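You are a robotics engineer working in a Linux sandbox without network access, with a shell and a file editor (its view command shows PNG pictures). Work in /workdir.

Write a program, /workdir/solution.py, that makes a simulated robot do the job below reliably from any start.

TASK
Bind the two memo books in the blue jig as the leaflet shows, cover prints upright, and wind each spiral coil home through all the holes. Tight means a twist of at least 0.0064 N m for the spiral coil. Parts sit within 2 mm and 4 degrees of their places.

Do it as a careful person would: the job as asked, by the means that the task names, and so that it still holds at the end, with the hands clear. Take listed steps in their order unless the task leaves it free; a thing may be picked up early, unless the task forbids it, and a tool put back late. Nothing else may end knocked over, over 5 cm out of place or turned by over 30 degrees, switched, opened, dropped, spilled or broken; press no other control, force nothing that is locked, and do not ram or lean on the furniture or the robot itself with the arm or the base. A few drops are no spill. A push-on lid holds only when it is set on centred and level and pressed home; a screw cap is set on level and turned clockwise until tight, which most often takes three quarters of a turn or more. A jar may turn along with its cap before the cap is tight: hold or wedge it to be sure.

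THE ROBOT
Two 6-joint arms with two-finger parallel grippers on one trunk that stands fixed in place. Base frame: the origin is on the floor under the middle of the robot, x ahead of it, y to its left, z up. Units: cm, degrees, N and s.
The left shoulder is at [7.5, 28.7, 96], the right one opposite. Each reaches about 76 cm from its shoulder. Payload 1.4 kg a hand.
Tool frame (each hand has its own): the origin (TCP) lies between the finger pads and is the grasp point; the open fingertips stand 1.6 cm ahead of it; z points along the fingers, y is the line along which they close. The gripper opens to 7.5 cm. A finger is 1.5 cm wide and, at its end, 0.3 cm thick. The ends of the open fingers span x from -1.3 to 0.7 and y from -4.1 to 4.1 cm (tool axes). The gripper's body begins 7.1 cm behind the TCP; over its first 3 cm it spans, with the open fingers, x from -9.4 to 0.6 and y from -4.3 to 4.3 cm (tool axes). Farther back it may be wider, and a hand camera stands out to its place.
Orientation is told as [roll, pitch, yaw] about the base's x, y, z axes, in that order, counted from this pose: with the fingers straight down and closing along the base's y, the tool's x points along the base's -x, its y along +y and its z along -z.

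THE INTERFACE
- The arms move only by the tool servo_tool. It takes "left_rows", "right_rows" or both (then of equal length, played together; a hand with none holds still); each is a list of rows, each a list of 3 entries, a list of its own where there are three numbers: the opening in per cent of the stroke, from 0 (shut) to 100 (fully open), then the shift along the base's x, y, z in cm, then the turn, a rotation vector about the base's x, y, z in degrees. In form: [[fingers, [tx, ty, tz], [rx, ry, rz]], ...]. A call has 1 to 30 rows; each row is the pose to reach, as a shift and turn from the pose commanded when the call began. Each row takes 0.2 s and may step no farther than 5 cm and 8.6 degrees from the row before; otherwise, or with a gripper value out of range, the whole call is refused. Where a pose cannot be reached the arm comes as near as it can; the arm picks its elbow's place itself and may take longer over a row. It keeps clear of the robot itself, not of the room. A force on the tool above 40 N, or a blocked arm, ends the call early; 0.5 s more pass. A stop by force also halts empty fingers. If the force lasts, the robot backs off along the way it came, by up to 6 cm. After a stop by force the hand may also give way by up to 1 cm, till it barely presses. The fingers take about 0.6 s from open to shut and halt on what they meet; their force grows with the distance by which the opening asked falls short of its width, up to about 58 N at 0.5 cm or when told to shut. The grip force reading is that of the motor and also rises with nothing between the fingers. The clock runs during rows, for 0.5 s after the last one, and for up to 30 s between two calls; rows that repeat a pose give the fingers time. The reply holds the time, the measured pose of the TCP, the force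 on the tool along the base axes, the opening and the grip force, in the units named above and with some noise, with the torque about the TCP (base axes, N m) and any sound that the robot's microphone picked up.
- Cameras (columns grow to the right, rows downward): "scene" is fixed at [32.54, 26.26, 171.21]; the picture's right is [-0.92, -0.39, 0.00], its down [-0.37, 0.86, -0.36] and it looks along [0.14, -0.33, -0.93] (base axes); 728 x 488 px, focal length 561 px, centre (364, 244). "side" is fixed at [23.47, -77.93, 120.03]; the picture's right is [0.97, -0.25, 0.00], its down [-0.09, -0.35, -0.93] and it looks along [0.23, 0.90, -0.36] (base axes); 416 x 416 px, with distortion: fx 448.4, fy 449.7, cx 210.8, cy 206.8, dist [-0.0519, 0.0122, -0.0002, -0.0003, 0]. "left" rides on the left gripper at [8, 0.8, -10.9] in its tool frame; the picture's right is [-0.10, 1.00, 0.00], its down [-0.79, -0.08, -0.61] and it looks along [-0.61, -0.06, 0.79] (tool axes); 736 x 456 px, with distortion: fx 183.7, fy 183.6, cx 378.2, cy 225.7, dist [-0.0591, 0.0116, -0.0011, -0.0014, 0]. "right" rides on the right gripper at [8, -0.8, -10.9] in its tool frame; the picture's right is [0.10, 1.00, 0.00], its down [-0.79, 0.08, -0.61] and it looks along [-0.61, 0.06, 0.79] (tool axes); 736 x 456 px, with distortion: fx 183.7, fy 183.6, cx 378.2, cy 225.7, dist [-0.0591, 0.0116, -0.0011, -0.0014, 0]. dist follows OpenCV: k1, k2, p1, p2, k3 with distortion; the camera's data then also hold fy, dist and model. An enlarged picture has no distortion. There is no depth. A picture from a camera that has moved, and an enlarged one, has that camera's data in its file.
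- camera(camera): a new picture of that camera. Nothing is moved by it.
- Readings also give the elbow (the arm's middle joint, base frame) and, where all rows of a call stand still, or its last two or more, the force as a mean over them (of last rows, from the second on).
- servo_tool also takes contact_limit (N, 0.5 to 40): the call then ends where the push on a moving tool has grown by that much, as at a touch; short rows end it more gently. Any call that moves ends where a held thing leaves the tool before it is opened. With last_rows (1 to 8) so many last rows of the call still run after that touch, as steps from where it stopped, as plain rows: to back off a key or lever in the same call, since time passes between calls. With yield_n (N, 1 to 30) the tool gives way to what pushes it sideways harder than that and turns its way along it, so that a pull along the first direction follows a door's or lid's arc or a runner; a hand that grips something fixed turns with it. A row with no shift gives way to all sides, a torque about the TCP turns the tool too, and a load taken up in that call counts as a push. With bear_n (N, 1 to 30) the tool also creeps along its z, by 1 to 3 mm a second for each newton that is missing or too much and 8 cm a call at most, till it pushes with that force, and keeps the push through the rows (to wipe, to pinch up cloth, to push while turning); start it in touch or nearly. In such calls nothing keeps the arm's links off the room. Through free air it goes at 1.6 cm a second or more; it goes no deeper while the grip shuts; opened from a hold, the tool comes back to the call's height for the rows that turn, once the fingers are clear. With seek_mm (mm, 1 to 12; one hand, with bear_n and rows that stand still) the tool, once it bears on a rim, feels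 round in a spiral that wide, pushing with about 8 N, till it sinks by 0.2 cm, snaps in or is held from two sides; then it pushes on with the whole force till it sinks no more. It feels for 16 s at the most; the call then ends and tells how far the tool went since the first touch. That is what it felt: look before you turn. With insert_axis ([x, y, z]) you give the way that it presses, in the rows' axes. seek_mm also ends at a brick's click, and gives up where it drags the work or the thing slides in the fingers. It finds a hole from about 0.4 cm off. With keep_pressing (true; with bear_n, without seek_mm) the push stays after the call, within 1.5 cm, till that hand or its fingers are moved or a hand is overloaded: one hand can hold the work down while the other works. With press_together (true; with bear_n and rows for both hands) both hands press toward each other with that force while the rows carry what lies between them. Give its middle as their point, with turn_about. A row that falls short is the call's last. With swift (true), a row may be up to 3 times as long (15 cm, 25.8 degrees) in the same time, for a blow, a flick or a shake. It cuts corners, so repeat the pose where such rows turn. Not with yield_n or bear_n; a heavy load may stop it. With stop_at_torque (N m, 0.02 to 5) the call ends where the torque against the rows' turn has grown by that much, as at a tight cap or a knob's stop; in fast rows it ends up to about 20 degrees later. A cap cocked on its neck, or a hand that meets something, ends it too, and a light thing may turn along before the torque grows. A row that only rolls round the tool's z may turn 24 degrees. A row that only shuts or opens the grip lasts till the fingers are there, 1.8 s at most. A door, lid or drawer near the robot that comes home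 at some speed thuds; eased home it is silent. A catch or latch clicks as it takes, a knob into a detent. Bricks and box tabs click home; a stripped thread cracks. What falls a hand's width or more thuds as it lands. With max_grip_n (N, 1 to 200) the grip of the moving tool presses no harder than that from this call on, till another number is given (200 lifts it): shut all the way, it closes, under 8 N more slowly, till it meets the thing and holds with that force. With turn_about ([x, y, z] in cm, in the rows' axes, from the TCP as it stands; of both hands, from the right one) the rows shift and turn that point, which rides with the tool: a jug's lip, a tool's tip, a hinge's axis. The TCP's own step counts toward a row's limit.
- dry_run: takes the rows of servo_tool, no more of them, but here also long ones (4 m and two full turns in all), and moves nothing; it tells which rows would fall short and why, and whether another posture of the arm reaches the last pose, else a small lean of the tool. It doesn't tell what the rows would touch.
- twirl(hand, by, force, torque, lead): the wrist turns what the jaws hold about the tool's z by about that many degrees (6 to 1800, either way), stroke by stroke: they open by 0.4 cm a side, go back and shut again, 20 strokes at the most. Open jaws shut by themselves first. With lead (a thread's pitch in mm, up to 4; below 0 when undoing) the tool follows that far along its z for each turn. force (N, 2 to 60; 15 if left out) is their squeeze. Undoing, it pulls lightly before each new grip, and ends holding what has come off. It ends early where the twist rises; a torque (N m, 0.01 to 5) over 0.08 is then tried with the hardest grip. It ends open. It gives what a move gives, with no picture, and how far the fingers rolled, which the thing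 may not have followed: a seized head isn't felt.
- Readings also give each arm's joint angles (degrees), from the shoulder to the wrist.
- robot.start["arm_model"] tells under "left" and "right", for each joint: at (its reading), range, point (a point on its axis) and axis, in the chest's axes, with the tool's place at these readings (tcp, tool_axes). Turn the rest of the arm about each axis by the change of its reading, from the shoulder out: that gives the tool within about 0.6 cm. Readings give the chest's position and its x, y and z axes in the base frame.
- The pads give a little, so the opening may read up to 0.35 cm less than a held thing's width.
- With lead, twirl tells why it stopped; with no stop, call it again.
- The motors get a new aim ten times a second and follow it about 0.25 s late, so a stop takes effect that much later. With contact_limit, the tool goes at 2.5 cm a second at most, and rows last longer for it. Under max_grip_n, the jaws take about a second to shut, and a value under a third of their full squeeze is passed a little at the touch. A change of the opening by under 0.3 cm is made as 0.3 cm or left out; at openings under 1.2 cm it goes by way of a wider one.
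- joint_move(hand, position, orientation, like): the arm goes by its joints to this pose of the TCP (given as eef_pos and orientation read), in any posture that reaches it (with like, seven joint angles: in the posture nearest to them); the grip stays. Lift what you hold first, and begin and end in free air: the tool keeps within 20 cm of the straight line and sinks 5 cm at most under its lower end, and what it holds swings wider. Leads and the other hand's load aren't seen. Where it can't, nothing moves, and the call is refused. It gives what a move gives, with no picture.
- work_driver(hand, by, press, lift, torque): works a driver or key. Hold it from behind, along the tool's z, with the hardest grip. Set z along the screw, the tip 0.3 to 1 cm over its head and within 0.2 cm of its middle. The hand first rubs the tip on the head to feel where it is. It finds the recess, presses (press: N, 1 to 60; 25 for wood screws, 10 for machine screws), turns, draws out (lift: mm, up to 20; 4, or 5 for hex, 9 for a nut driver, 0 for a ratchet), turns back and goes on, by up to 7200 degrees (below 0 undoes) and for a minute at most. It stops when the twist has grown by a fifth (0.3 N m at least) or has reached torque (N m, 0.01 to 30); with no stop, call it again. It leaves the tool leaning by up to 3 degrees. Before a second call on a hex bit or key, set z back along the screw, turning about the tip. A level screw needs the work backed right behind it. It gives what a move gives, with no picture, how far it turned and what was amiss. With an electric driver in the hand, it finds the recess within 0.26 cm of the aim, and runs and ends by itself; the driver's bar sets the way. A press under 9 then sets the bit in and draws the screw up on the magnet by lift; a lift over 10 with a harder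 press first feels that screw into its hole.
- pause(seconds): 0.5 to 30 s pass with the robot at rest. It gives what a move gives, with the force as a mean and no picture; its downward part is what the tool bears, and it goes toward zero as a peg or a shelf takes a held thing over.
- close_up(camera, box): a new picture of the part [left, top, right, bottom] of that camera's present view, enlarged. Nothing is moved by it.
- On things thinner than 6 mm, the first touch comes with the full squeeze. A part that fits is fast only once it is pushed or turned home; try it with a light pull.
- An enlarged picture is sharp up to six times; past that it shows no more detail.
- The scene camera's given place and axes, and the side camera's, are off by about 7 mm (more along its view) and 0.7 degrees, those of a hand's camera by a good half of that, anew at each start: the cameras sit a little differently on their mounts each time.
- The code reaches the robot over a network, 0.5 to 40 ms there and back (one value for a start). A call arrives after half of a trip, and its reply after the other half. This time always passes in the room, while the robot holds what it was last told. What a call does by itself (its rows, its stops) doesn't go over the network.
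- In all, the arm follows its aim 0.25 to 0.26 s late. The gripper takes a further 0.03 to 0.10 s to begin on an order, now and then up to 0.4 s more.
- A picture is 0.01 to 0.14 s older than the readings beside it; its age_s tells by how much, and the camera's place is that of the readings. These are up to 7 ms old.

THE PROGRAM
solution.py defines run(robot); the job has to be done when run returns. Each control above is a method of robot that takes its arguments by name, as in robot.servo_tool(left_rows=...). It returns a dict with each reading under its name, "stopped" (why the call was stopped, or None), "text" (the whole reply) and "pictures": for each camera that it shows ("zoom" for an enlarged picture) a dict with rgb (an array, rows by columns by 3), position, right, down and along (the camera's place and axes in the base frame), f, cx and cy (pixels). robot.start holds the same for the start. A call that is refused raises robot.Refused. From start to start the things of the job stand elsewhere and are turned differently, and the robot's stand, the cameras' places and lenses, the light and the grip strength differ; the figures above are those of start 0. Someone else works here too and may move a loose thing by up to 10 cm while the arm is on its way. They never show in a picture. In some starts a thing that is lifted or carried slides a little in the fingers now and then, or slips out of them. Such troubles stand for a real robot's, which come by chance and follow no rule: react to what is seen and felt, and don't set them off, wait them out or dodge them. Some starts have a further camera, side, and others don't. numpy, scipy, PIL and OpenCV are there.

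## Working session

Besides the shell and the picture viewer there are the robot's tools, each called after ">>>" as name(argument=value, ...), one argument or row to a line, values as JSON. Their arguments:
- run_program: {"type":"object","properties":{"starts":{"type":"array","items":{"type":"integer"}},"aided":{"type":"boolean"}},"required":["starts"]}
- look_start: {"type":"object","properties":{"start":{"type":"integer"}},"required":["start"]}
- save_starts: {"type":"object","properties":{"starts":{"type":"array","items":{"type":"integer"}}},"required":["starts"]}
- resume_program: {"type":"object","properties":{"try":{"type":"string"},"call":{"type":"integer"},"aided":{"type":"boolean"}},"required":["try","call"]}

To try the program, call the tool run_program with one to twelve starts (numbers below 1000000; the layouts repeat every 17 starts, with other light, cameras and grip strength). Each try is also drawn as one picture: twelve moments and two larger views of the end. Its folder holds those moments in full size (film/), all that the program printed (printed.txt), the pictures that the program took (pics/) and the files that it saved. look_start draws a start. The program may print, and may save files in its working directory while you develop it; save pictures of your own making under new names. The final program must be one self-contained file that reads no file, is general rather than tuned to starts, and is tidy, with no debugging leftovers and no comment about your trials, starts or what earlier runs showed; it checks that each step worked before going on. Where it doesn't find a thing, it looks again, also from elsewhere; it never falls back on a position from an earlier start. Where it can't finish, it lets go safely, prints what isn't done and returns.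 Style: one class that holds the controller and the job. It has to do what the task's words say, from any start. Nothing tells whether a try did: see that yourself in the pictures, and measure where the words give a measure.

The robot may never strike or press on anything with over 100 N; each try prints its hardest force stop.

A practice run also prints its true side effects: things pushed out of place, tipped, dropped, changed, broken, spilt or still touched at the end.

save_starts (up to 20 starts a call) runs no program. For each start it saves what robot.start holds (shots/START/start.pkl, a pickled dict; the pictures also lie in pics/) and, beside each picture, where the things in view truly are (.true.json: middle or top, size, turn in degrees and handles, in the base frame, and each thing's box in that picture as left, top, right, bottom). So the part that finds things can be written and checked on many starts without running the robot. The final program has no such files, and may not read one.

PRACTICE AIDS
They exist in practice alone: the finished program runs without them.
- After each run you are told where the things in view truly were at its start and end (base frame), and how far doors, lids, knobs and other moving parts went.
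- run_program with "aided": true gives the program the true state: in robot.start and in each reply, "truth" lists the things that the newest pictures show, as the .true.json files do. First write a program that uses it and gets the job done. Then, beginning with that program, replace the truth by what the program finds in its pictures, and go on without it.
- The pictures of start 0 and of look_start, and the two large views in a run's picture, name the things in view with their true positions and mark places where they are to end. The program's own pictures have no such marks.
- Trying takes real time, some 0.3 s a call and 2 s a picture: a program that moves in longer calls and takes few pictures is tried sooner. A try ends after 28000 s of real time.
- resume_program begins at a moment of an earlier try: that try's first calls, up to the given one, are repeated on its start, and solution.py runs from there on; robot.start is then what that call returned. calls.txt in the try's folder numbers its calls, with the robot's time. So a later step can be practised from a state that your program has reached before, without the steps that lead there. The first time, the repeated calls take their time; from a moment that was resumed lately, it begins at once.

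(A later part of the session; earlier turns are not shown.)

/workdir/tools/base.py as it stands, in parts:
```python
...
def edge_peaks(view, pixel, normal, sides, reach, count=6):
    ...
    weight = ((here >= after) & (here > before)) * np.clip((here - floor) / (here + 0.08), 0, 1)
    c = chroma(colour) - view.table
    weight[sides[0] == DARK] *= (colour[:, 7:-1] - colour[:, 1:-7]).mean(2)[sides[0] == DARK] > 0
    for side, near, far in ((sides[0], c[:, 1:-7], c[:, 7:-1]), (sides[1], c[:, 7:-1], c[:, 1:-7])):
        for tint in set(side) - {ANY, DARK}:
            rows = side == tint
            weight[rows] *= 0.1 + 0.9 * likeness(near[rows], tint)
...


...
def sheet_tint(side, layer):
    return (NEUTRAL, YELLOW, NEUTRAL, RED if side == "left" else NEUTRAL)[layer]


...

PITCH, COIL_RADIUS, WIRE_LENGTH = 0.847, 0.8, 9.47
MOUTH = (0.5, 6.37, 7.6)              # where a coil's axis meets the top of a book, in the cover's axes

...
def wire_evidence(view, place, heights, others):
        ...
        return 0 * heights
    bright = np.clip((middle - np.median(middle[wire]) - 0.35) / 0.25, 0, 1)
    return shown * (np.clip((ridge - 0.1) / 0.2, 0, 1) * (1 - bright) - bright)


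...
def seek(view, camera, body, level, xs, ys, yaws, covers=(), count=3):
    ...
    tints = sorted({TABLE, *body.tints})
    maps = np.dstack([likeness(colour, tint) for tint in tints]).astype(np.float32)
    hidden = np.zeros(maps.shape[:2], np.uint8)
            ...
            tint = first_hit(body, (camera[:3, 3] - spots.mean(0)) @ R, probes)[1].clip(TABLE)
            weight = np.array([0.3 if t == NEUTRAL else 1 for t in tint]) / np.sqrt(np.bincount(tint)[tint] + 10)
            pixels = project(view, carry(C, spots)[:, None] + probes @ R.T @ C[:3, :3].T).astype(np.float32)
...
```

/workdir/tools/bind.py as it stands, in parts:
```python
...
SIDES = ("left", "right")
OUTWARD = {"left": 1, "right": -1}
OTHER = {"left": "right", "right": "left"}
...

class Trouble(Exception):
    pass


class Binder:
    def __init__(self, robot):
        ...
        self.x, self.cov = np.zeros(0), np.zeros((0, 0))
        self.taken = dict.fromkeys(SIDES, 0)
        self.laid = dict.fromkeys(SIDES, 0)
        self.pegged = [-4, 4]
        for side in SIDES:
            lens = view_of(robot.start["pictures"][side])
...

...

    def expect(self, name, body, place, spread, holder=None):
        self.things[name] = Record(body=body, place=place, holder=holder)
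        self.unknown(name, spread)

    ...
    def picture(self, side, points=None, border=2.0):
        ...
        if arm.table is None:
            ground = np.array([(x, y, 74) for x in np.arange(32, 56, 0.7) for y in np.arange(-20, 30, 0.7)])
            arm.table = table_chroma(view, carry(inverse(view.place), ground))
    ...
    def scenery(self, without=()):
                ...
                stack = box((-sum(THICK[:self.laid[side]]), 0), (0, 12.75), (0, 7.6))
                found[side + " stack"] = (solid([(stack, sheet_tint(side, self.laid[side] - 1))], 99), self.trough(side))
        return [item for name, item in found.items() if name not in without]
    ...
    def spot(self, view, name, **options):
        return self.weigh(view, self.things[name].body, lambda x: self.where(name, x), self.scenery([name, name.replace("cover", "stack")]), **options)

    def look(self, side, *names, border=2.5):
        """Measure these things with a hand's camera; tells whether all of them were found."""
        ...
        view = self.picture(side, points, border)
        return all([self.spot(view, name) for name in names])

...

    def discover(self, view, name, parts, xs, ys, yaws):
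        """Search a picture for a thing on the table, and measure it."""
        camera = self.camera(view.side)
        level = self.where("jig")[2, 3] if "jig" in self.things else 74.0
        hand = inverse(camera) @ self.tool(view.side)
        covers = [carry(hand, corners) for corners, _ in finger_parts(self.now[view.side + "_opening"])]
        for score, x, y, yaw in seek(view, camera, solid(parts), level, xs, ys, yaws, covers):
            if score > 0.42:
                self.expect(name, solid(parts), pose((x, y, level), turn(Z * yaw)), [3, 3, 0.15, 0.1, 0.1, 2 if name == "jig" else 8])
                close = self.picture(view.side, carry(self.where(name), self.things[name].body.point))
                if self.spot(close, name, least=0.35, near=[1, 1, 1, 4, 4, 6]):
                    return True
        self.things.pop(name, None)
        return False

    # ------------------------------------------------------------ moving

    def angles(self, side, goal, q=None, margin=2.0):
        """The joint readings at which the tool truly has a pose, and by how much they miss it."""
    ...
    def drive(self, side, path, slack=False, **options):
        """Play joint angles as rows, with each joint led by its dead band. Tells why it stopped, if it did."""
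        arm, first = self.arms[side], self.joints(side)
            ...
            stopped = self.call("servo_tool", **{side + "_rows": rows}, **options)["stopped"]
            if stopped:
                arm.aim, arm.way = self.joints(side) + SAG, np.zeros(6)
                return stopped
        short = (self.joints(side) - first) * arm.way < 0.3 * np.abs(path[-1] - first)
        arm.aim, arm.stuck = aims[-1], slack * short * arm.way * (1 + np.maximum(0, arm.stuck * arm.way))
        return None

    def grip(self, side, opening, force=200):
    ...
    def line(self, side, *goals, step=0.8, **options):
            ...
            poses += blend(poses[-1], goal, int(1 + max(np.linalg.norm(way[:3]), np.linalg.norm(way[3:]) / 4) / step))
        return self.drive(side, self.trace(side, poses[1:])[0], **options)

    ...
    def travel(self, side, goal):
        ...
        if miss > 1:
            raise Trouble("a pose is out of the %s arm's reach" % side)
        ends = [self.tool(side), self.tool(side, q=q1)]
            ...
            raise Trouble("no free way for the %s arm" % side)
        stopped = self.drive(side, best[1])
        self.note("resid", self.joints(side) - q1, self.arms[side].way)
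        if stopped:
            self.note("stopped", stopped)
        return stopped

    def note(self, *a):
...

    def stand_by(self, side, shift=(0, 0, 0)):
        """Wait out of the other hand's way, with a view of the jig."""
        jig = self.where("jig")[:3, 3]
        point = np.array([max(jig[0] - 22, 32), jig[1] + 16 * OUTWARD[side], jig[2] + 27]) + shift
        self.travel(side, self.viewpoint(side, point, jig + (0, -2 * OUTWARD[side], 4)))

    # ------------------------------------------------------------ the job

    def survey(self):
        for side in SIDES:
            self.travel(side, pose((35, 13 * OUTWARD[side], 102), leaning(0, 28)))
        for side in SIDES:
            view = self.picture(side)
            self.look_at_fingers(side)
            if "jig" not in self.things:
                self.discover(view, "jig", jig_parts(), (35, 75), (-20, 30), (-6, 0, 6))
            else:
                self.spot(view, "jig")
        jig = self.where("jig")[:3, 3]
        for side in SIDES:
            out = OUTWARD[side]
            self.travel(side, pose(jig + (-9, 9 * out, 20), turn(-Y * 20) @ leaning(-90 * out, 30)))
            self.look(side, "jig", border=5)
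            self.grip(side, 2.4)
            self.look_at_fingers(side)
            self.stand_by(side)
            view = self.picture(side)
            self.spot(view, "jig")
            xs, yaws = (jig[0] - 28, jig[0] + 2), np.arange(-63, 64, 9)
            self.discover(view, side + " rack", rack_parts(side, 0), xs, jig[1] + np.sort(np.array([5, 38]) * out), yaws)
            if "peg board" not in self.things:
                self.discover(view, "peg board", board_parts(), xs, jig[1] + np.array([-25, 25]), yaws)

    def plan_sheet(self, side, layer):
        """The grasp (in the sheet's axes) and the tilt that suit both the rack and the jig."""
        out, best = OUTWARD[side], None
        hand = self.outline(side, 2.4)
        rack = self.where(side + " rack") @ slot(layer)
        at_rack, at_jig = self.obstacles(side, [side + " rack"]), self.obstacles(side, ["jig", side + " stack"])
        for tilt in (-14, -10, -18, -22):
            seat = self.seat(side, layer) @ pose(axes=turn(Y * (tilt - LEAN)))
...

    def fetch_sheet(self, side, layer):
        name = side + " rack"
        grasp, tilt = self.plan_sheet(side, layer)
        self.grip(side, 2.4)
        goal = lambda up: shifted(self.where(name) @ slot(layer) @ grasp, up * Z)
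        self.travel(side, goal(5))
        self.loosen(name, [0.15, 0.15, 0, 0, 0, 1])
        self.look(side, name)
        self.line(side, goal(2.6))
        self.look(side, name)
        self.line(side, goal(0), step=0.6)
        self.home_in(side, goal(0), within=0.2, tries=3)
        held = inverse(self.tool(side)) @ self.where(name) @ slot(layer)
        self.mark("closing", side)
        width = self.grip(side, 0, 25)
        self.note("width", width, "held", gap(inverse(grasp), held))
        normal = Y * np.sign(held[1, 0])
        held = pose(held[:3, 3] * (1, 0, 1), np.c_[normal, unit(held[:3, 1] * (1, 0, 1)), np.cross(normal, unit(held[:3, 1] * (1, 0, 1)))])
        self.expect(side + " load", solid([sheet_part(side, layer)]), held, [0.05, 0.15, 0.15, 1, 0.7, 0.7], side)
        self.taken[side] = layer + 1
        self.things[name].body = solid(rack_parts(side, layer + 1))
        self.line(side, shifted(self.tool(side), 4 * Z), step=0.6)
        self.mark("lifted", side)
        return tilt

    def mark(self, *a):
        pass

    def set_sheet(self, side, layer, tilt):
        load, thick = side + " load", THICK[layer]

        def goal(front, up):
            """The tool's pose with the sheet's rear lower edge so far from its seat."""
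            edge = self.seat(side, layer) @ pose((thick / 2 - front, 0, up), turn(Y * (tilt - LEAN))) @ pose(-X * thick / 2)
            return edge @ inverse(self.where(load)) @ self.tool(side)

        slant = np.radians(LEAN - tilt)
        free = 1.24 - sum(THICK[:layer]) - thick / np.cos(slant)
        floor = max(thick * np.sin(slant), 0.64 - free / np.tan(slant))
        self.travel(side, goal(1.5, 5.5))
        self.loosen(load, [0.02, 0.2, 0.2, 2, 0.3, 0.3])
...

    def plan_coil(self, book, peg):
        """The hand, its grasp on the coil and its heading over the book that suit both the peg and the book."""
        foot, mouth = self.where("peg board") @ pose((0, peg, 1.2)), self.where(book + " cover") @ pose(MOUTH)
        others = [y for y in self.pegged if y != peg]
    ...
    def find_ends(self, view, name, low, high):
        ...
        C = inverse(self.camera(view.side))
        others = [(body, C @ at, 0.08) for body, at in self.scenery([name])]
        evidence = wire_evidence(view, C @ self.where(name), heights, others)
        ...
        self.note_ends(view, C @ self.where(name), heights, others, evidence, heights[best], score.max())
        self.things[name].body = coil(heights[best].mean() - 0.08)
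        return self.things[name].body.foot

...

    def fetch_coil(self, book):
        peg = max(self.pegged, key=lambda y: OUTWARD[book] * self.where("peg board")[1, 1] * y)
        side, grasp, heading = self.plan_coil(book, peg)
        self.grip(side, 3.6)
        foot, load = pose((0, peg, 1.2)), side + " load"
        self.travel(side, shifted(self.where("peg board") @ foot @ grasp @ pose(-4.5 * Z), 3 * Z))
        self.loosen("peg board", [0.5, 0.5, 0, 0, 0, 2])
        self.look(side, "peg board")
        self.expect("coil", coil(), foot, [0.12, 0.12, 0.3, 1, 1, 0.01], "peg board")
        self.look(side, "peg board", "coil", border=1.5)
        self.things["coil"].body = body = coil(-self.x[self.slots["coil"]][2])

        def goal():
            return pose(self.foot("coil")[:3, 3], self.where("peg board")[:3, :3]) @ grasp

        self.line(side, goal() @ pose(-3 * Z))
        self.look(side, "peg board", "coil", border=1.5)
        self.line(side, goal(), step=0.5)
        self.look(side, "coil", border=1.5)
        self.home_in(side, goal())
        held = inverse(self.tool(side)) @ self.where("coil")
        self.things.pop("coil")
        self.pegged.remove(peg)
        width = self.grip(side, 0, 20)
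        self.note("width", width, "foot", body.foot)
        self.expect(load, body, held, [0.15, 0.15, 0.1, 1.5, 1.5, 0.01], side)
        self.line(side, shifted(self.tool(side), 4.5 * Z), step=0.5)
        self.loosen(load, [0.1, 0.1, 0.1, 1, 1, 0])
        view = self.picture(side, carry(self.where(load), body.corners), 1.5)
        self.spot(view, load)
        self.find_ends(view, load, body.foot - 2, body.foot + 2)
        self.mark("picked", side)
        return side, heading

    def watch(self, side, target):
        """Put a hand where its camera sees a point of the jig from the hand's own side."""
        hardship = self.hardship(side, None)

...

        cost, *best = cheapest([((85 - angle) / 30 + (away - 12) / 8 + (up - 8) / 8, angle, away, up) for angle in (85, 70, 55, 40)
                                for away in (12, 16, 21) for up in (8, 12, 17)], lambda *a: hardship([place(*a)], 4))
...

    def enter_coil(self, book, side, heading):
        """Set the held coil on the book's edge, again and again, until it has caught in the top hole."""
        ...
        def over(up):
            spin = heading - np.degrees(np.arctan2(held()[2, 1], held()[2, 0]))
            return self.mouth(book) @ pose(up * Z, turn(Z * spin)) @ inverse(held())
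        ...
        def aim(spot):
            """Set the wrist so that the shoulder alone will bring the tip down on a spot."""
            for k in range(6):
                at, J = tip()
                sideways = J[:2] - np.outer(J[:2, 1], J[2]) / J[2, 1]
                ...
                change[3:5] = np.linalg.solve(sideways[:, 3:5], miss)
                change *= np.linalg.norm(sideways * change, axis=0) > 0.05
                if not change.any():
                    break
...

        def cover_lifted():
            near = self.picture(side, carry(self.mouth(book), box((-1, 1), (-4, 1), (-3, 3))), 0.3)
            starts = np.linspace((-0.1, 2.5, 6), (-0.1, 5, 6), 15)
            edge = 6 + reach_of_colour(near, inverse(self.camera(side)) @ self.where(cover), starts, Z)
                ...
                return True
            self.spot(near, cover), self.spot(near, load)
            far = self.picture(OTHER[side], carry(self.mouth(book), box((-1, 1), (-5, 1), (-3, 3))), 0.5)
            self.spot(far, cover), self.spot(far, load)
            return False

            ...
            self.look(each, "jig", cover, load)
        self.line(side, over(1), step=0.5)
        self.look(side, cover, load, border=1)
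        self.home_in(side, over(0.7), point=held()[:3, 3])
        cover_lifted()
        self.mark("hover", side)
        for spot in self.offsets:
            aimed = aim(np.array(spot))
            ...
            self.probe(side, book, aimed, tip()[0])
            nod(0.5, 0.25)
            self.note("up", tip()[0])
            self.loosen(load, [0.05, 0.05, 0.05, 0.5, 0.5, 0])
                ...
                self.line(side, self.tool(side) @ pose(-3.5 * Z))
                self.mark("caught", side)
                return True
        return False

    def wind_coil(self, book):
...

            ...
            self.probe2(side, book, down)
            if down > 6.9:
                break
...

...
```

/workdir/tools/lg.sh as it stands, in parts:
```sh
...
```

View /workdir/v/a.png

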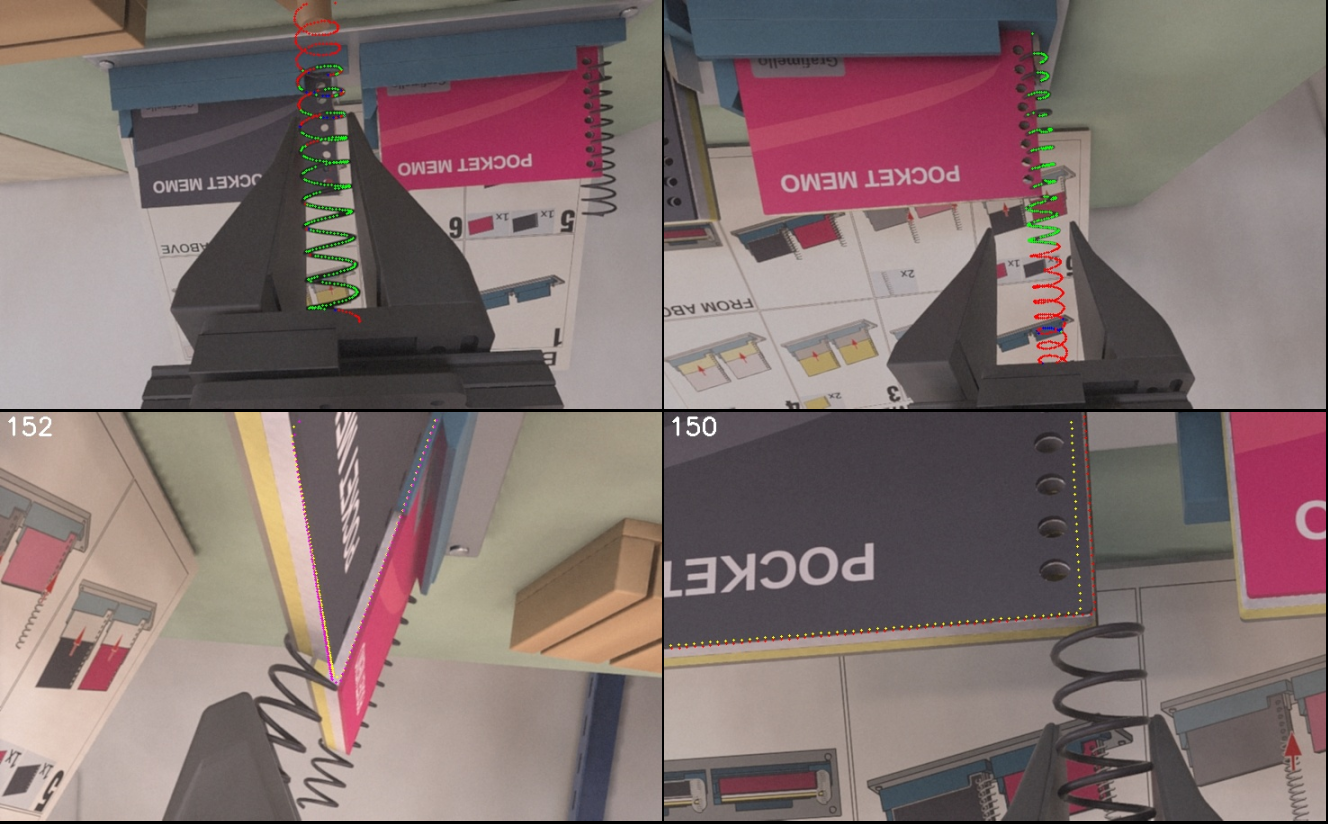

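```bash
cd /workdir; python3 - <<'E'
s=open('tools/base.py').read()
s=s.replace("0.847, 0.8, 9.47","0.847, 0.8, 9.64").replace("MOUTH = (0.5, 6.37, 7.6) ","MOUTH = (0.44, 6.36, 7.6)")
s=s.replace('''    c = chroma(colour) - view.table
    weight[sides[0] == DARK] *= (colour[:, 7:-1] - colour[:, 1:-7]).mean(2)[sides[0] == DARK] > 0
    for side, near, far in ((sides[0], c[:, 1:-7], c[:, 7:-1]), (sides[1], c[:, 7:-1], c[:, 1:-7])):
        for tint in set(side) - {ANY, DARK}:
''','''    c, brighter = chroma(colour) - view.table, (colour[:, 7:-1] - colour[:, 1:-7]).mean(2)
    for side, sign, near, far in ((sides[0], 1, c[:, 1:-7], c[:, 7:-1]), (sides[1], -1, c[:, 7:-1], c[:, 1:-7])):
        weight[side == DARK] *= sign * brighter[side == DARK] > 0
        for tint in set(side) - {ANY, DARK}:
''')
s=s.replace('RED if side == "left" else NEUTRAL)[layer]','RED if side == "left" else DARK)[layer]')
s=s.replace('''    maps = np.dstack([likeness(colour, tint) for tint in tints])''','''    maps = np.dstack([likeness(colour, min(tint, NEUTRAL)) for tint in tints])''').replace("0.3 if t == NEUTRAL else 1","0.3 if t >= NEUTRAL else 1")
s=s.replace("(middle - np.median(middle[wire]) - 0.35) / 0.25","(middle - np.percentile(middle[wire], 80) - 0.3) / 0.25")
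s=s.replace("return shown * (np.clip((ridge - 0.1) / 0.2, 0, 1) * (1 - bright) - bright)","return shown * (np.clip((ridge - 0.1) / 0.2, 0, 1) * (1 - bright) - bright * (ridge < 0.25))")
open('tools/base.py','w').write(s)
s=open('tools/bind.py').read()
s=s.replace("coil(-self.x[self.slots[\"coil\"]][2])","coil(0.2 - self.x[self.slots[\"coil\"]][2])")
s=s.replace('''        view = self.picture(side, carry(self.where(load), body.corners), 1.5)
        self.spot(view, load)
        self.find_ends(view, load, body.foot - 2, body.foot + 2)
''','''        self.look(side, load, border=1.5)
''')
s=s.replace('''        self.things[name].body = coil(heights[best].mean() - 0.08)
''','''        self.things[name].body = coil(np.clip(self.things[name].body.foot, *heights[best[[0, -1]]] - 0.08))
''')
s=s.replace("(85 - angle) / 30 +","abs(angle - 72) / 30 +").replace("for angle in (85, 70, 55, 40)","for angle in (72, 60, 48, 36)")
s=s.replace('''            for k in range(6):
                at, J = tip()''','''            for k in range(8):
                at, J = tip()''').replace("axis=0) > 0.05\n                if not change.any():","axis=0) > 0.07\n                if not change.any() or k == 7:")
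s=s.replace('''        def cover_lifted():
            near = self.picture(side, carry(self.mouth(book), box((-1, 1), (-4, 1), (-3, 3))), 0.3)
''','''        def cover_lifted(slid=0.6):
            near = self.picture(side, carry(self.mouth(book), box((-1, 1), (-4, 1), (-3, 3 + tip()[0][2]))), 0.3)
''')
s=s.replace('''            self.spot(near, cover), self.spot(near, load)
            far = self.picture(OTHER[side], carry(self.mouth(book), box((-1, 1), (-5, 1), (-3, 3))), 0.5)
''','''            self.spot(near, cover), self.spot(near, load)
            self.find_ends(near, load, self.things[load].body.foot - slid, self.things[load].body.foot + slid)
            far = self.picture(OTHER[side], carry(self.mouth(book), box((-1, 1), (-5, 1), (-3, 3))), 0.5)
''')
s=s.replace('''        self.line(side, over(1), step=0.5)
        self.look(side, cover, load, border=1)
''','''        self.line(side, over(1.8), step=0.5)
        cover_lifted(1.6)
        self.line(side, over(0.8), step=0.5)
''')
s=s.replace("            nod(0.5, 0.25)\n","            nod(0.45, 0.25)\n").replace("if down > 6.9:","if down > 6.85:").replace("(7.4 - down) / 0.35","(7.5 - down) / 0.35")
open('tools/bind.py','w').write(s)
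E
```

```text
(no output)
```

>>> resume_program(
  try="033_start10",
  call=224,
  aided=true,
)

```text
start 10: the program ran to its end; ended at 840 s after 201 calls; force stops 0; side effects: none; picture: runs/040_start10/film.png
truly, at the start (base frame, cm): back board middle [42.5, 27.4, 78.4], turned -106.0 degrees; squared block middle [39.1, 28.4, 78.4], turned -106.0 degrees; ruled block middle [35.6, 29.4, 78.4], turned -106.0 degrees; front cover middle [32.1, 30.3, 78.4], turned -106.0 degrees; back board middle [43.2, -5.5, 78.4], turned -87.0 degrees; squared block middle [39.6, -5.6, 78.4], turned -87.0 degrees; ruled block middle [36.0, -5.8, 78.4], turned -87.0 degrees; front cover middle [32.4, -6.0, 78.4], turned -87.0 degrees; spiral coil middle [37.7, 15.0, 80.1], turned -62.0 degrees; spiral coil middle [41.5, 8.0, 80.1], turned -62.0 degrees; sheet rack middle [37.3, 28.9, 75.3], turned -106.0 degrees; peg board middle [39.6, 11.5, 76.1], turned -62.0 degrees; type galley middle [41.5, -65.5, 74.4], turned -90.0 degrees; sheet rack middle [37.8, -5.7, 75.3], turned -87.0 degrees; leaflet middle [70.1, 8.8, 87.3], turned -90.0 degrees
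truly, at the end (base frame, cm): back board middle [52.3, 17.0, 79.3], turned -90.0 degrees; squared block middle [52.1, 17.0, 79.4], turned -90.0 degrees; ruled block middle [51.7, 17.0, 79.5], turned -90.0 degrees; front cover middle [51.4, 17.0, 79.6], turned -90.0 degrees; back board middle [52.3, 1.6, 79.4], turned -90.0 degrees; squared block middle [52.1, 1.6, 79.4], turned -90.0 degrees; ruled block middle [51.7, 1.6, 79.5], turned -90.0 degrees; front cover middle [51.4, 1.6, 79.6], turned -90.0 degrees; spiral coil middle [52.3, 23.3, 81.0], turned -63.0 degrees; spiral coil middle [52.3, 7.9, 81.0], turned -60.0 degrees; sheet rack middle [37.5, 28.8, 75.3], turned -105.0 degrees; sheet rack middle [37.9, -5.7, 75.3], turned -88.0 degrees; peg board middle [39.6, 11.7, 76.1], turned -62.0 degrees; parts bin middle [12.0, 64.0, 109.3], turned 0.0 degrees
[ 0.   -0.02 -0.    0.06  0.35 -0.01] sd [0.05 0.03 0.01 0.57 0.63 4.47] share 0.64 surprise 1 
   ends193 [-5.79 -5.77] score 225
   wind 406 down 5.86 coil [-0.63 12.75  1.82] yaw 113.0 tilt 16 | b [-0.27  0.1   0.01] 16 | f [-1.21  0.1   0.07] 16
   fit194 l jig [-0.   -0.01  0.03  0.05  0.04  0.04] sd [0.02 0.01 0.02 0.12 0.51 0.11] share 0.50 surprise 0 
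   fit195 l right cover [-0.01  0.01  0.01  0.03  0.09 -0.02] sd [0.23 0.09 0.02 0.27 0.76 3.31] share 0.88 surprise 0 
   fit196 l right coil [ 0.01 -0.02  0.   -0.06  0.13 -0.02] sd [0.05 0.03 0.01 0.53 0.62 4.47] share 0.59 surprise 0 
   ends197 [-7.   -6.98] score 191
   wind 411 down 7.06 coil [-0.71 12.75  0.55] yaw -46.0 tilt 16 | b [-0.27  0.1   0.01] 16 | f [-1.21  0.1   0.07] 16
   fit198 l jig [-0.01  0.01 -0.    0.06  0.07  0.06] sd [0.02 0.01 0.02 0.12 0.49 0.11] share 0.51 surprise 0 
   fit199 l right cover [-0.    0.   -0.    0.02  0.1   0.01] sd [0.23 0.09 0.02 0.27 0.76 3.25] share 0.85 surprise 0 
   fit200 l right coil [ 0.01 -0.01 -0.    0.03  0.01 -0.02] sd [0.05 0.02 0.01 0.41 0.6  4.47] share 0.69 surprise 0 
   ends201 [-7.02 -7.  ] score 194
   wind 414 down 7.08 coil [-0.71 12.75  0.55] yaw -49.0 tilt 16 | b [-0.27  0.1   0.01] 16 | f [-1.21  0.1   0.07] 16
== wound left call 414 t=817.1
   fit202 l right cover [-0.14  0.01 -0.06 -0.    0.19 -0.03] sd [0.09 0.19 0.01 0.17 0.36 3.41] share 0.88 surprise 1 
   fit203 l right coil [ 0.02  0.   -0.    0.06 -0.09 -0.05] sd [0.04 0.01 0.01 0.26 0.55 4.47] share 0.71 surprise 0 
   wind 419 down 0.00 coil [-0.71 12.75  0.55] yaw -60.0 tilt 15 | b [-0.29  0.1   0.11] 15 | f [-1.21  0.1   0.07] 15
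   fit204 l jig [-0.01 -0.07  0.24 -0.07 -0.1   0.12] sd [0.02 0.01 0.02 0.11 0.51 0.11] share 0.53 surprise 1 
   fit205 l right cover [-0.04 -0.    0.    0.09 -0.17 -0.05] sd [0.23 0.1  0.02 0.26 0.74 3.32] share 0.87 surprise 1 
   fit206 l right coil [ 0.03 -0.02 -0.   -0.09 -0.16 -0.08] sd [0.05 0.02 0.01 0.42 0.6  4.47] share 0.69 surprise 1 
   ends207 [-7.04 -7.02] score 190
   wind 422 down 7.11 coil [-0.71 12.75  0.55] yaw -60.0 tilt 15 | b [-0.29  0.1   0.11] 15 | f [-1.21  0.1   0.07] 15
== tight left call 423 t=832.2
   travel left room 3.38 need 2.0 0 0 q [  0.03 -21.77 119.16  53.17  66.87 -34.12]
   resid [-0.28 -0.16 -0.15  0.   -0.13 -0.4 ] [-1. -1.  1.  1. -1. -1.]
   travel right room 9.96 need 2.0 0 0 q [ 42.58  -4.36 106.75  44.52  91.47   3.79]
   resid [ 0.12 -0.22  0.02  0.41 -0.03 -0.19] [-1.  1. -1. -1. -1. -1.]
```

```bash
cd /workdir; tools/lg.sh 040 120 | grep -v -e edge -e ' up '| head -70
```

```text
   plan coil 0.01 ['left', 40, 3.2] 0 0
   width 1.73 foot -0.3
== picked left call 236 t=420.5
   watch 0.0 [72, 12, 8]
   ends85 [-0.21 -0.21] score 99
   ends90 [-0.21 -0.21] score 107
== hover left call 246 t=434.9
   peck 250 tries 2 landing [-0.05  0.06] bottom [-0.05  0.16 -0.12] coil [-0.63 12.75  7.61] yaw -61.0 tilt 16 | b [-0.
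   ends95 [-0.21 -0.21] score 105
   peck 258 tries 3 landing [-0.19 -0.03] bottom [-0.22 -0.04 -0.01] coil [-0.75 12.75  7.68] yaw -61.0 tilt 16 | b [-0.
   ends100 [-0.21 -0.21] score 107
   peck 265 tries 2 landing [-0.06  0.11] bottom [-0.09  0.09 -0.  ] coil [-0.66 12.95  7.71] yaw -61.0 tilt 16 | b [-0.
   ends105 [-0.21 -0.21] score 110
   fit107 r left load [-0.02  0.02  0.02  0.05  0.11  0.01] sd [0.45 0.52 0.03 3.83 3.95 4.47] share 0.10 surprise 0 BAD
   peck 272 tries 2 landing [ 0.08 -0.  ] bottom [ 0.02 -0.02 -0.43] coil [-0.46 12.75  7.35] yaw -62.0 tilt 16 | b [-0.
== caught left call 280 t=463.5
   plan wind 0.0 left [60, 10]
   ends113 [-0.29 -0.23] score 339
   wind 286 down 0.31 coil [-0.65 12.75  7.3 ] yaw -62.0 tilt 16 | b [-0.17  0.    0.04] 16 | f [-1.21  0.    0.07] 16
   ends117 [-1.35 -1.31] score 322
   wind 291 down 1.39 coil [-0.56 12.65  6.18] yaw -167.0 tilt 16 | b [-0.27  0.    0.01] 16 | f [-1.21  0.    0.07] 16
   ends121 [-3.28 -3.26] score 314
   wind 296 down 3.34 coil [-0.56 12.65  4.63] yaw -115.0 tilt 16 | b [-0.27  0.    0.01] 16 | f [-1.21  0.    0.07] 16
   ends125 [-4.47 -4.47] score 264
   wind 301 down 4.54 coil [-0.65 12.65  3.05] yaw -52.0 tilt 16 | b [-0.27  0.    0.01] 16 | f [-1.21  0.    0.07] 16
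   ends129 [-5.91 -5.87] score 233
   wind 306 down 5.94 coil [-0.7  12.65  1.69] yaw 62.0 tilt 16 | b [-0.27  0.    0.01] 16 | f [-1.21  0.    0.07] 16
   ends133 [-6.99 -6.97] score 199
   wind 311 down 7.04 coil [-0.71 12.65  0.55] yaw -45.0 tilt 16 | b [-0.27  0.    0.01] 16 | f [-1.21  0.    0.07] 16
   ends137 [-7.01 -6.99] score 197
   wind 314 down 7.06 coil [-0.71 12.65  0.55] yaw -51.0 tilt 16 | b [-0.27  0.    0.01] 16 | f [-1.21  0.    0.07] 16
== wound left call 314 t=597.3
   wind 322 down 0.00 coil [-0.8  12.65  0.53] yaw -63.0 tilt 15 | b [-0.29  0.    0.11] 16 | f [-1.31  0.    0.04] 15
   ends143 [-7.05 -7.03] score 194
   wind 325 down 7.11 coil [-0.71 12.65  0.55] yaw -63.0 tilt 16 | b [-0.27  0.    0.01] 16 | f [-1.21  0.    0.07] 16
== tight left call 326 t=615.3
   plan coil 0.5 ['left', 40, 3.2] 0 0
   width 1.73 foot -0.15
== picked left call 344 t=645.0
   watch 0.0 [72, 12, 8]
   ends159 [-0.2 -0.2] score 104
== hover left call 357 t=664.0
   peck 360 tries 1 landing [-0.02  0.  ] bottom [ 0.01  0.04 -0.19] coil [-0.51 12.85  7.54] yaw -61.0 tilt 16 | b [-0.
   ends164 [-0.21 -0.21] score 98
   peck 365 tries 0 landing [-0.05  0.03] bottom [-0.08  0.02 -0.08] coil [-0.53 12.85  7.64] yaw -60.0 tilt 17 | b [-0.
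   ends169 [-0.21 -0.21] score 101
   peck 371 tries 1 landing [-0.05  0.09] bottom [-0.02  0.12 -0.39] coil [-0.46 12.85  7.35] yaw -60.0 tilt 17 | b [-0.
== caught left call 380 t=683.4
   plan wind 1.38 left [60, 10]
   ends177 [-0.24 -0.22] score 366
   wind 386 down 0.31 coil [-0.55 12.85  7.32] yaw -60.0 tilt 16 | b [-0.27  0.1   0.01] 16 | f [-1.21  0.1   0.07] 16
   ends181 [-1.32 -1.32] score 337
   wind 391 down 1.41 coil [-0.56 12.75  6.18] yaw -156.0 tilt 16 | b [-0.27  0.1   0.01] 16 | f [-1.21  0.1   0.07] 16
   ends185 [-3.25 -3.15] score 314
   wind 396 down 3.23 coil [-0.58 12.75  4.73] yaw -70.0 tilt 16 | b [-0.27  0.1   0.01] 16 | f [-1.21  0.1   0.07] 16
   ends189 [-4.29 -4.27] score 271
   wind 401 down 4.35 coil [-0.61 12.75  3.27] yaw 35.0 tilt 16 | b [-0.27  0.1   0.01] 16 | f [-1.21  0.1   0.07] 16
   ends193 [-5.79 -5.77] score 225
   wind 406 down 5.86 coil [-0.63 12.75  1.82] yaw 113.0 tilt 16 | b [-0.27  0.1   0.01] 16 | f [-1.21  0.1   0.07] 16
   ends197 [-7.   -6.98] score 191
   wind 411 down 7.06 coil [-0.71 12.75  0.55] yaw -46.0 tilt 16 | b [-0.27  0.1   0.01] 16 | f [-1.21  0.1   0.07] 16
   ends201 [-7.02 -7.  ] score 194
   wind 414 down 7.08 coil [-0.71 12.75  0.55] yaw -49.0 tilt 16 | b [-0.27  0.1   0.01] 16 | f [-1.21  0.1   0.07] 16
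== wound left call 414 t=817.1
   wind 419 down 0.00 coil [-0.71 12.75  0.55] yaw -60.0 tilt 15 | b [-0.29  0.1   0.11] 15 | f [-1.21  0.1   0.07] 15
   ends207 [-7.04 -7.02] score 190
   wind 422 down 7.11 coil [-0.71 12.75  0.55] yaw -60.0 tilt 15 | b [-0.29  0.1   0.11] 15 | f [-1.21  0.1   0.07] 15
== tight left call 423 t=832.2
```

```bash
cd /workdir; cp tools/bind.py tools/bind_v3.py; python3 - <<'E'
s=open('tools/bind.py').read()
def rep(a,b,n=1):
    global s
    assert s.count(a)>=1,a
    s=s.replace(a,b)
def cut(a,b,new):
    global s
    i=s.index(a);j=s.index(b,i) if b else len(s);s=s[:i]+new+s[j:]
rep('''class Trouble(Exception):
    pass


''','')
rep("raise Trouble(","raise RuntimeError(")
rep('''        self.taken = dict.fromkeys(SIDES, 0)
        self.laid = dict.fromkeys(SIDES, 0)
        self.pegged = [-4, 4]
''','''        self.laid = dict.fromkeys(SIDES, 0)
        self.pegged, self.doubted = [-4, 4], set()
''')
rep('''found[side + " stack"] = ''','''found[side + " sheet"] = ''')
rep('''self.scenery([name, name.replace("cover", "stack")])''','''self.scenery([name])''')
rep('''    def look(self, side, *names, border=2.5):''','''    def look(self, side, *names, border=2.5, **options):''')
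rep('''all([self.spot(view, name) for name in names])''','''all([self.spot(view, name, **options) for name in names])''')
rep(''' + " cover"''',''' + " sheet"''')
rep('''[cover, name, book + " stack", OTHER[side] + " hand"]''','''[cover, name, OTHER[side] + " hand"]''')
rep('''["jig", side + " stack"]''','''["jig", side + " sheet"]''')
cut("    def discover(","    # ------------------------------------------------------------ moving",'''    def discover(self, view, name, parts, xs, ys, yaws):
        """Search a picture for a thing on the table, and measure it."""
        camera, body, before = self.camera(view.side), solid(parts), self.things.pop(name, None)
        level = self.where("jig")[2, 3] if "jig" in self.things else TABLE_TOP
        hand = inverse(camera) @ self.tool(view.side)
        covers = [carry(hand, corners) for corners, _ in finger_parts(self.now[view.side + "_opening"])]
        for score, x, y, yaw in seek(view, camera, body, level, xs, ys, yaws, covers):
            self.note("seek", name, score, x, y, yaw)
            if score > 0.42:
                self.expect(name, body, pose((x, y, level), turn(Z * yaw)), [3, 3, 0.15, 0.1, 0.1, 2 if name == "jig" else 8])
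                if self.look(view.side, name, border=2, least=0.35, near=[1, 1, 1, 4, 4, 6]):
                    return True
                del self.things[name]
        if before:
            self.expect(name, before.body, before.place, [0] * 6)
        return False

''')
rep('''            if stopped:
                arm.aim, arm.way = self.joints(side) + SAG, np.zeros(6)
                return stopped
''','''            if stopped:
                arm.aim, arm.way = self.joints(side) + SAG, np.zeros(6)
                raise RuntimeError("the %s arm was stopped: %s" % (side, stopped))
''')
rep('''each joint led by its dead band. Tells why it stopped, if it did."""''','''each joint led by its dead band; with slack, the others rest."""''')
rep('''arm.stuck * arm.way))
        return None
''','''arm.stuck * arm.way))
''')
rep("return self.drive(side, self.trace(side, poses[1:])[0], **options)","self.drive(side, self.trace(side, poses[1:])[0], **options)")
rep('''        stopped = self.drive(side, best[1])
        self.note("resid", self.joints(side) - q1, self.arms[side].way)
        if stopped:
            self.note("stopped", stopped)
        return stopped
''','''        self.drive(side, best[1])
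''')
cut("    def stand_by(","    def plan_sheet(",'''    def stand_by(self, side, shift=(0, 0, 0)):
        """Wait out of the other hand's way, with a view of the table."""
        out = OUTWARD[side]
        if "jig" not in self.things:
            return self.travel(side, pose(np.array([35, 13 * out, 102]) + shift, leaning(0, 28)))
        jig = self.where("jig")[:3, 3]
        point = np.array([max(jig[0] - 22, 32), jig[1] + 16 * out, jig[2] + 27]) + shift
        return self.travel(side, self.viewpoint(side, point, jig + (0, -2 * out, 4)))

    # ------------------------------------------------------------ finding things

    def find(self, name, sides, parts, xs, ys, yaws):
        """Search for a thing from the hands' waiting places and, failing that, from others."""
        for forth, aside, up in ((0, 0, 0), (3, -5, -4), (0, 6, 4), (6, 3, 0)):
            for side in sides:
                self.stand_by(side, (forth, aside * OUTWARD[side], up))
                view = self.picture(side)
                if "jig" in self.things:
                    self.spot(view, "jig")
                if self.discover(view, name, parts, xs, ys, yaws):
                    return self.doubted.discard(name)
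        raise RuntimeError("the %s isn't to be found" % name)

    def find_rack(self, side):
        x, y, _ = self.where("jig")[:3, 3]
        ys = y + np.sort(np.array([4, 40]) * OUTWARD[side])
        self.find(side + " rack", [side], rack_parts(side, self.laid[side]), (x - 31, x + 6), ys, np.arange(-63, 64, 9))

    def find_board(self):
        x, y, _ = self.where("jig")[:3, 3]
        self.find("peg board", SIDES, board_parts(), (x - 31, x - 3), (y - 22, y + 22), np.arange(-63, 64, 9))

    def survey(self):
        """Find the jig, and learn from it and from the fingers how the arms and cameras truly stand."""
        for side in SIDES:
            self.stand_by(side)
            self.picture(side)
            self.look_at_fingers(side)
        self.find("jig", SIDES, jig_parts(), (35, 75), (-20, 30), (-6, 0, 6))
        for side in SIDES:
            out = OUTWARD[side]
            self.spot(self.picture(side), "jig")
            self.travel(side, pose(self.where("jig")[:3, 3] + (-9, 9 * out, 20), turn(-Y * 20) @ leaning(-90 * out, 30)))
            self.look(side, "jig", border=5)
            self.grip(side, 2.4)
            self.look_at_fingers(side)
            self.find_rack(side)
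        self.find_board()

    def confirm(self, side, name, *more, **options):
        """Measure a loose thing that a hand has come to; it has to be where it was."""
        if not self.look(side, name, *more, least=0.45, **options):
            self.doubted.add(name)
            raise RuntimeError("the %s isn't as it was" % name)

    def check_load(self, side, *watchers, **options):
        """Make sure that a hand still holds its load, and measure how that lies in the fingers."""
        load = side + " load"
        for times in (1, 3, 5):
            if self.now[side + "_opening"] < self.things[load].width - 0.045:
                break
            self.loosen(load, times * np.array(self.things[load].slides))
            if [self.look(each, "jig", load, **options) for each in watchers][-1]:
                return
        raise RuntimeError("the %s hand's load isn't to be seen" % side)

    # ------------------------------------------------------------ the sheets

''')
cut("    def fetch_sheet(","    def plan_coil(",'''    def fetch_sheet(self, side, layer):
        name = side + " rack"
        if name in self.doubted:
            self.find_rack(side)
        grasp, tilt = self.plan_sheet(side, layer)
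        empty = self.grip(side, 0, 25)
        self.grip(side, 2.4)

        def goal(up):
            return shifted(self.where(name) @ slot(layer) @ grasp, up * Z)

        self.travel(side, goal(5))
        self.loosen(name, [0.2, 0.2, 0, 0, 0, 1])
        self.confirm(side, name)
        self.line(side, goal(2.6))
        self.confirm(side, name)
        self.line(side, goal(0), step=0.6)
        self.home_in(side, goal(0), within=0.2, tries=3)
        held = inverse(self.tool(side)) @ self.where(name) @ slot(layer)
        self.mark("closing", side)
        width = self.grip(side, 0, 25)
        self.note("width", width, "empty", empty, "held", gap(inverse(grasp), held))
        if not empty + 0.025 < width < THICK[layer] + 0.15:
            self.doubted.add(name)
            raise RuntimeError("the %s hand has missed its sheet" % side)
        normal, along = Y * np.sign(held[1, 0]), unit(held[:3, 1] * (1, 0, 1))
        held = pose(held[:3, 3] * (1, 0, 1), np.c_[normal, along, np.cross(normal, along)])
        self.expect(side + " load", solid([sheet_part(side, layer)]), held, [0.05, 0.15, 0.15, 1, 0.7, 0.7], side,
                    width=width, slides=[0.02, 0.2, 0.2, 2, 0.3, 0.3], source=(name, slot(layer)), tilt=tilt)
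        self.things[name].body = solid(rack_parts(side, layer + 1))
        self.line(side, shifted(self.tool(side), 4 * Z), step=0.6)
        self.mark("lifted", side)

    def mark(self, *a):
        pass

    def fingertip(self, side, layer, axes, offset, front, along, up):
        """The tool's pose with the fingers' ends, offset toward the jig's back, at a point before a sheet's seat."""
        point = carry(self.seat(side, layer), (-front, along, up))
        return pose(point - axes @ (Y * OUTWARD[side] * offset + 1.6 * Z), axes)

    def set_sheet(self, side, layer):
        """Lower the held sheet into the trough, leaning forward, and tip it back against the others."""
        load, thick = side + " load", THICK[layer]
        tilt = self.things[load].tilt

        def goal(front, up):
            """The tool's pose with the sheet's rear lower edge so far from its seat."""
            edge = self.seat(side, layer) @ pose((thick / 2 - front, self.skew, up), turn(Y * (tilt - LEAN))) @ pose(-X * thick / 2)
            return edge @ inverse(self.where(load)) @ self.tool(side)

        slant = np.radians(LEAN - tilt)
        free = 1.24 - sum(THICK[:layer]) - thick / np.cos(slant)
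        floor = max(thick * np.sin(slant), 0.64 - free / np.tan(slant))
        self.travel(side, goal(1.5, 5.5))
        self.look(side, "jig")
        self.check_load(side, OTHER[side])
        self.line(side, goal(0.7, 3.6))
        self.check_load(side, side, OTHER[side])
        self.mark("over", side)
        self.home_in(side, goal(0.35, 3.3), point=(inverse(self.tool(side)) @ self.where(load))[:3, 3])
        self.line(side, goal(-0.05, 2.2), goal(-0.15, floor - 0.15), step=0.4)
        self.note("down", gap(self.seat(side, layer), self.where(load)), "floor", floor)
        self.mark("down", side)
        axes = self.tool(side)[:3, :3]
        along = (inverse(self.seat(side, layer)) @ self.tool(side) @ pose(1.6 * Z))[1, 3]
        self.grip(side, 1.25)
        del self.things[load]
        self.laid[side] = layer + 1
        arc = [(thick / 2 + r * np.sin(a), r * np.cos(a))
               for a, r in zip(np.linspace(slant, np.arcsin((1.4 - thick) / 6.7), 4)[1:], (6.2, 6.5, 6.7))]
        self.line(side, *[self.fingertip(side, layer, axes, -0.62, front, along, up)
                          for front, up in arc + [(0.9 - thick / 2, 7.8), (1.5, 9.3)]], step=0.5)
        self.mark("laid", side)

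    def press_sheet(self, side, layer, *slides):
        """Press a sheet against the back wall with the shut fingers, and slide it along the trough."""
        axes, face = turn(-Y * 14) @ leaning(-90 * OUTWARD[side], 28), THICK[layer] / 2 - 0.3
        self.grip(side, 0, 25)

        def at(*point):
            return self.fingertip(side, layer, axes, 0.3, *point)

        self.travel(side, at(2.2, 0, 9))
        self.look(side, "jig")
        self.line(side, at(1.1, 0, 3.4), step=1)
        self.line(side, at(face, 0, 3.2), *[at(face, along, 2.9) for along in slides], step=0.3)
        self.note("pressed", carry(inverse(self.seat(side, layer)) @ self.tool(side), 0.3 * OUTWARD[side] * Y + 1.6 * Z), self.now[side + "_ft_force"])
        self.line(side, at(1.3, slides[-1], 3.4), at(2.2, 0, 9.5), step=1)
        self.mark("pressed", side)

    def sheet_error(self, side, book):
        """How far the front sheet of a book is from its seat: along the trough, and upward at its higher end."""
        name, layer = book + " sheet", self.laid[book] - 1
        seat = inverse(self.where("jig")) @ self.seat(book, layer) @ pose((-0.04, -0.03, 0.04), turn(Y * 0.6))
        view = self.picture(side, carry(self.trough(book), box((-2, 1), (-2, 15), (-2, 10))), 1)
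        self.spot(view, "jig")
        for spread in ([0.06, 0.2, 0.1, 0.5, 0.7, 0.3], [0.15, 0.6, 0.8, 6, 2, 1]):
            self.expect(name, solid([sheet_part(book, layer)], 0.15), seat, spread, "jig")
            if self.spot(view, name, least=0.5):
                ends = carry(inverse(self.where("jig") @ seat) @ self.where(name), [(0, -6.35, 0), (0, 6.35, 0)])
                return ends[:, 1].mean(), ends[:, 2].max()
        return None

    def lay(self, side, layer):
        """Bring a sheet from its rack to its seat."""
        if self.laid[side] == layer:
            if side + " load" not in self.things:
                self.fetch_sheet(side, layer)
            self.set_sheet(side, layer)
        slides = [-0.6]
        for limit in (0.17, 0.17, 0.22, 0.3):
            self.press_sheet(side, layer, *slides)
            self.stand_by(side)
            error = self.sheet_error(side, side) or self.sheet_error(OTHER[side], side)
            self.note("error", side, layer, np.array(error or 9.))
            if error and max(error) < limit:
                return
            slides = [1.2, -0.6] if error and error[1] > 0.4 else [-0.6 - min(error[0], 2) if error else -0.6]
        raise RuntimeError("a sheet of the %s book isn't in its seat" % side)

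    # ------------------------------------------------------------ the coils

''')
rep('''    def expect(self, name, body, place, spread, holder=None):
        self.things[name] = Record(body=body, place=place, holder=holder)''','''    def expect(self, name, body, place, spread, holder=None, **notes):
        self.things[name] = Record(body=body, place=place, holder=holder, **notes)''')
cut("    def fetch_coil(","    def watch(",'''    def fetch_coil(self, book):
        if "peg board" in self.doubted:
            self.find_board()
        peg = max(self.pegged, key=lambda y: OUTWARD[book] * self.where("peg board")[1, 1] * y)
        side, grasp, heading = self.plan_coil(book, peg)
        foot = pose((0, peg, 1.2))

        def goal():
            return pose(self.foot("coil")[:3, 3], self.where("peg board")[:3, :3]) @ grasp

        self.grip(side, 3.6)
        self.travel(side, shifted(self.where("peg board") @ foot @ grasp @ pose(-4.5 * Z), 3 * Z))
        self.loosen("peg board", [0.5, 0.5, 0, 0, 0, 2])
        self.confirm(side, "peg board")
        self.expect("coil", coil(), foot, [0.12, 0.12, 0.3, 1, 1, 0.01], "peg board")
        self.confirm(side, "peg board", "coil", border=1.5)
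        self.things["coil"].body = body = coil(0.2 - self.x[self.slots["coil"]][2])
        self.line(side, goal() @ pose(-3 * Z))
        self.confirm(side, "peg board", "coil", border=1.5)
        self.line(side, goal(), step=0.5)
        self.look(side, "coil", border=1.5)
        self.home_in(side, goal())
        held = inverse(self.tool(side)) @ self.where("coil")
        del self.things["coil"]
        width = self.grip(side, 0, 20)
        self.note("width", width, "foot", body.foot)
        if abs(width - 1.72) > 0.25:
            self.doubted.add("peg board")
            raise RuntimeError("the %s hand has missed its coil" % side)
        self.pegged.remove(peg)
        self.expect(side + " load", body, held, [0.15, 0.15, 0.1, 1.5, 1.5, 0.01], side,
                    width=1.4, slides=[0.1, 0.1, 0.1, 1, 1, 0], source=("peg board", foot), heading=heading)
        self.line(side, shifted(self.tool(side), 4.5 * Z), step=0.5)
        self.look(side, side + " load", border=1.5)
        self.mark("picked", side)

''')
rep('''    def enter_coil(self, book, side, heading):''','''    def enter_coil(self, book, side):''')
rep("spin = heading - np","spin = self.things[load].heading - np")
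rep('''        self.loosen(load, [0.1, 0.1, 0.1, 1, 1, 0])
        for each in SIDES:
            self.look(each, "jig", cover, load)
''','''        self.check_load(side, OTHER[side], side)
        for each in SIDES:
            self.look(each, cover, load)
''')
rep('''                self.mark("caught", side)
                return True
        return False
''','''                self.mark("caught", side)
                return
        raise RuntimeError("the coil doesn't catch in the %s book" % book)
''')
rep("for spot in self.offsets:","for spot in SPOTS:")
rep('''LENS = ''','''SPOTS = [0.065 * k ** 0.5 * np.array([np.cos(2.4 * k), np.sin(2.4 * k)]) * (k % 3 > 0) for k in range(18)]
LENS = ''')
cut("    def work(",None,'''    def bind(self, book):
        """Bring a coil from its peg into a book, and wind it home."""
        if book + " coil" not in self.things:
            if not self.loaded():
                self.fetch_coil(book)
            self.enter_coil(book, self.loaded()[0])
        self.wind_coil(book)
        for side in SIDES:
            self.stand_by(side)

    # ------------------------------------------------------------ the job

    def loaded(self):
        return [side for side in SIDES if side + " load" in self.things]

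    def withdraw(self):
        """After a setback, take the hands away from the work and see what they still hold."""
        self.things.pop("coil", None)
        for side in SIDES:
            load = self.things.get(side + " load")
            if load and self.grip(side, 0, 25) < load.width - 0.045:
                self.doubted.add(load.source[0])
                self.pegged += [load.source[1][1, 3]] if load.body.wire else []
                del self.things[side + " load"]
            if side not in self.loaded():
                self.grip(side, max(2.4, self.now[side + "_opening"]))
            if self.tool(side)[2, 3] < TABLE_TOP + 20:
                self.line(side, shifted(self.tool(side), 5 * Z) @ pose(-2 * Z * (side not in self.loaded())))
            self.stand_by(side)

    def persist(self, step, *arguments):
        for left in (3, 2, 1, 0):
            try:
                return step(*arguments)
            except RuntimeError as trouble:
                self.note("TROUBLE", trouble)
                self.withdraw()
                if not left:
                    raise

    def work(self):
        steps = [("survey", self.survey)]
        steps += [("sheet", self.lay, side, layer) for layer in range(4) for side in SIDES]
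        steps += [("coil", self.bind, book) for book in SIDES]
        for k, (_, *step) in enumerate(steps):
            self.mark(*_.split(), step[1:])
            self.persist(*step)
''')
rep("OUTWARD = ","TABLE_TOP = 74.0\nOUTWARD = ")
rep("(x, y, 74)","(x, y, TABLE_TOP)")
open('tools/bind.py','w').write(s)
s=open('tools/wrap.py').read()
rep("n=0;k=0;truthful=True","n=0;k=0;truthful=False;skew=0;J=None")
rep("    def rel(s,side='left',J=None):\n","    def rel(s,side='left',J=None):\n        if not s.truthful:return ''\n        J=np.r_[np.round((s.where('jig')[:2,3]-(2,-.5))/5)*5+(2,-.5),74] if s.J is None else s.J\n")
rep("pose(J or s.J)","pose(J)")
open('tools/wrap.py','w').write(s)
E
cat > solution.py <<'E'
import sys; sys.path.insert(0,'/workdir/tools')
from wrap import *
def run(robot):
    d=Dbg(robot);d.skew=.5;d.survey()
    for layer in range(4):
        for side in SIDES:d.lay(side,layer)
E
```

```text
(no output)
```

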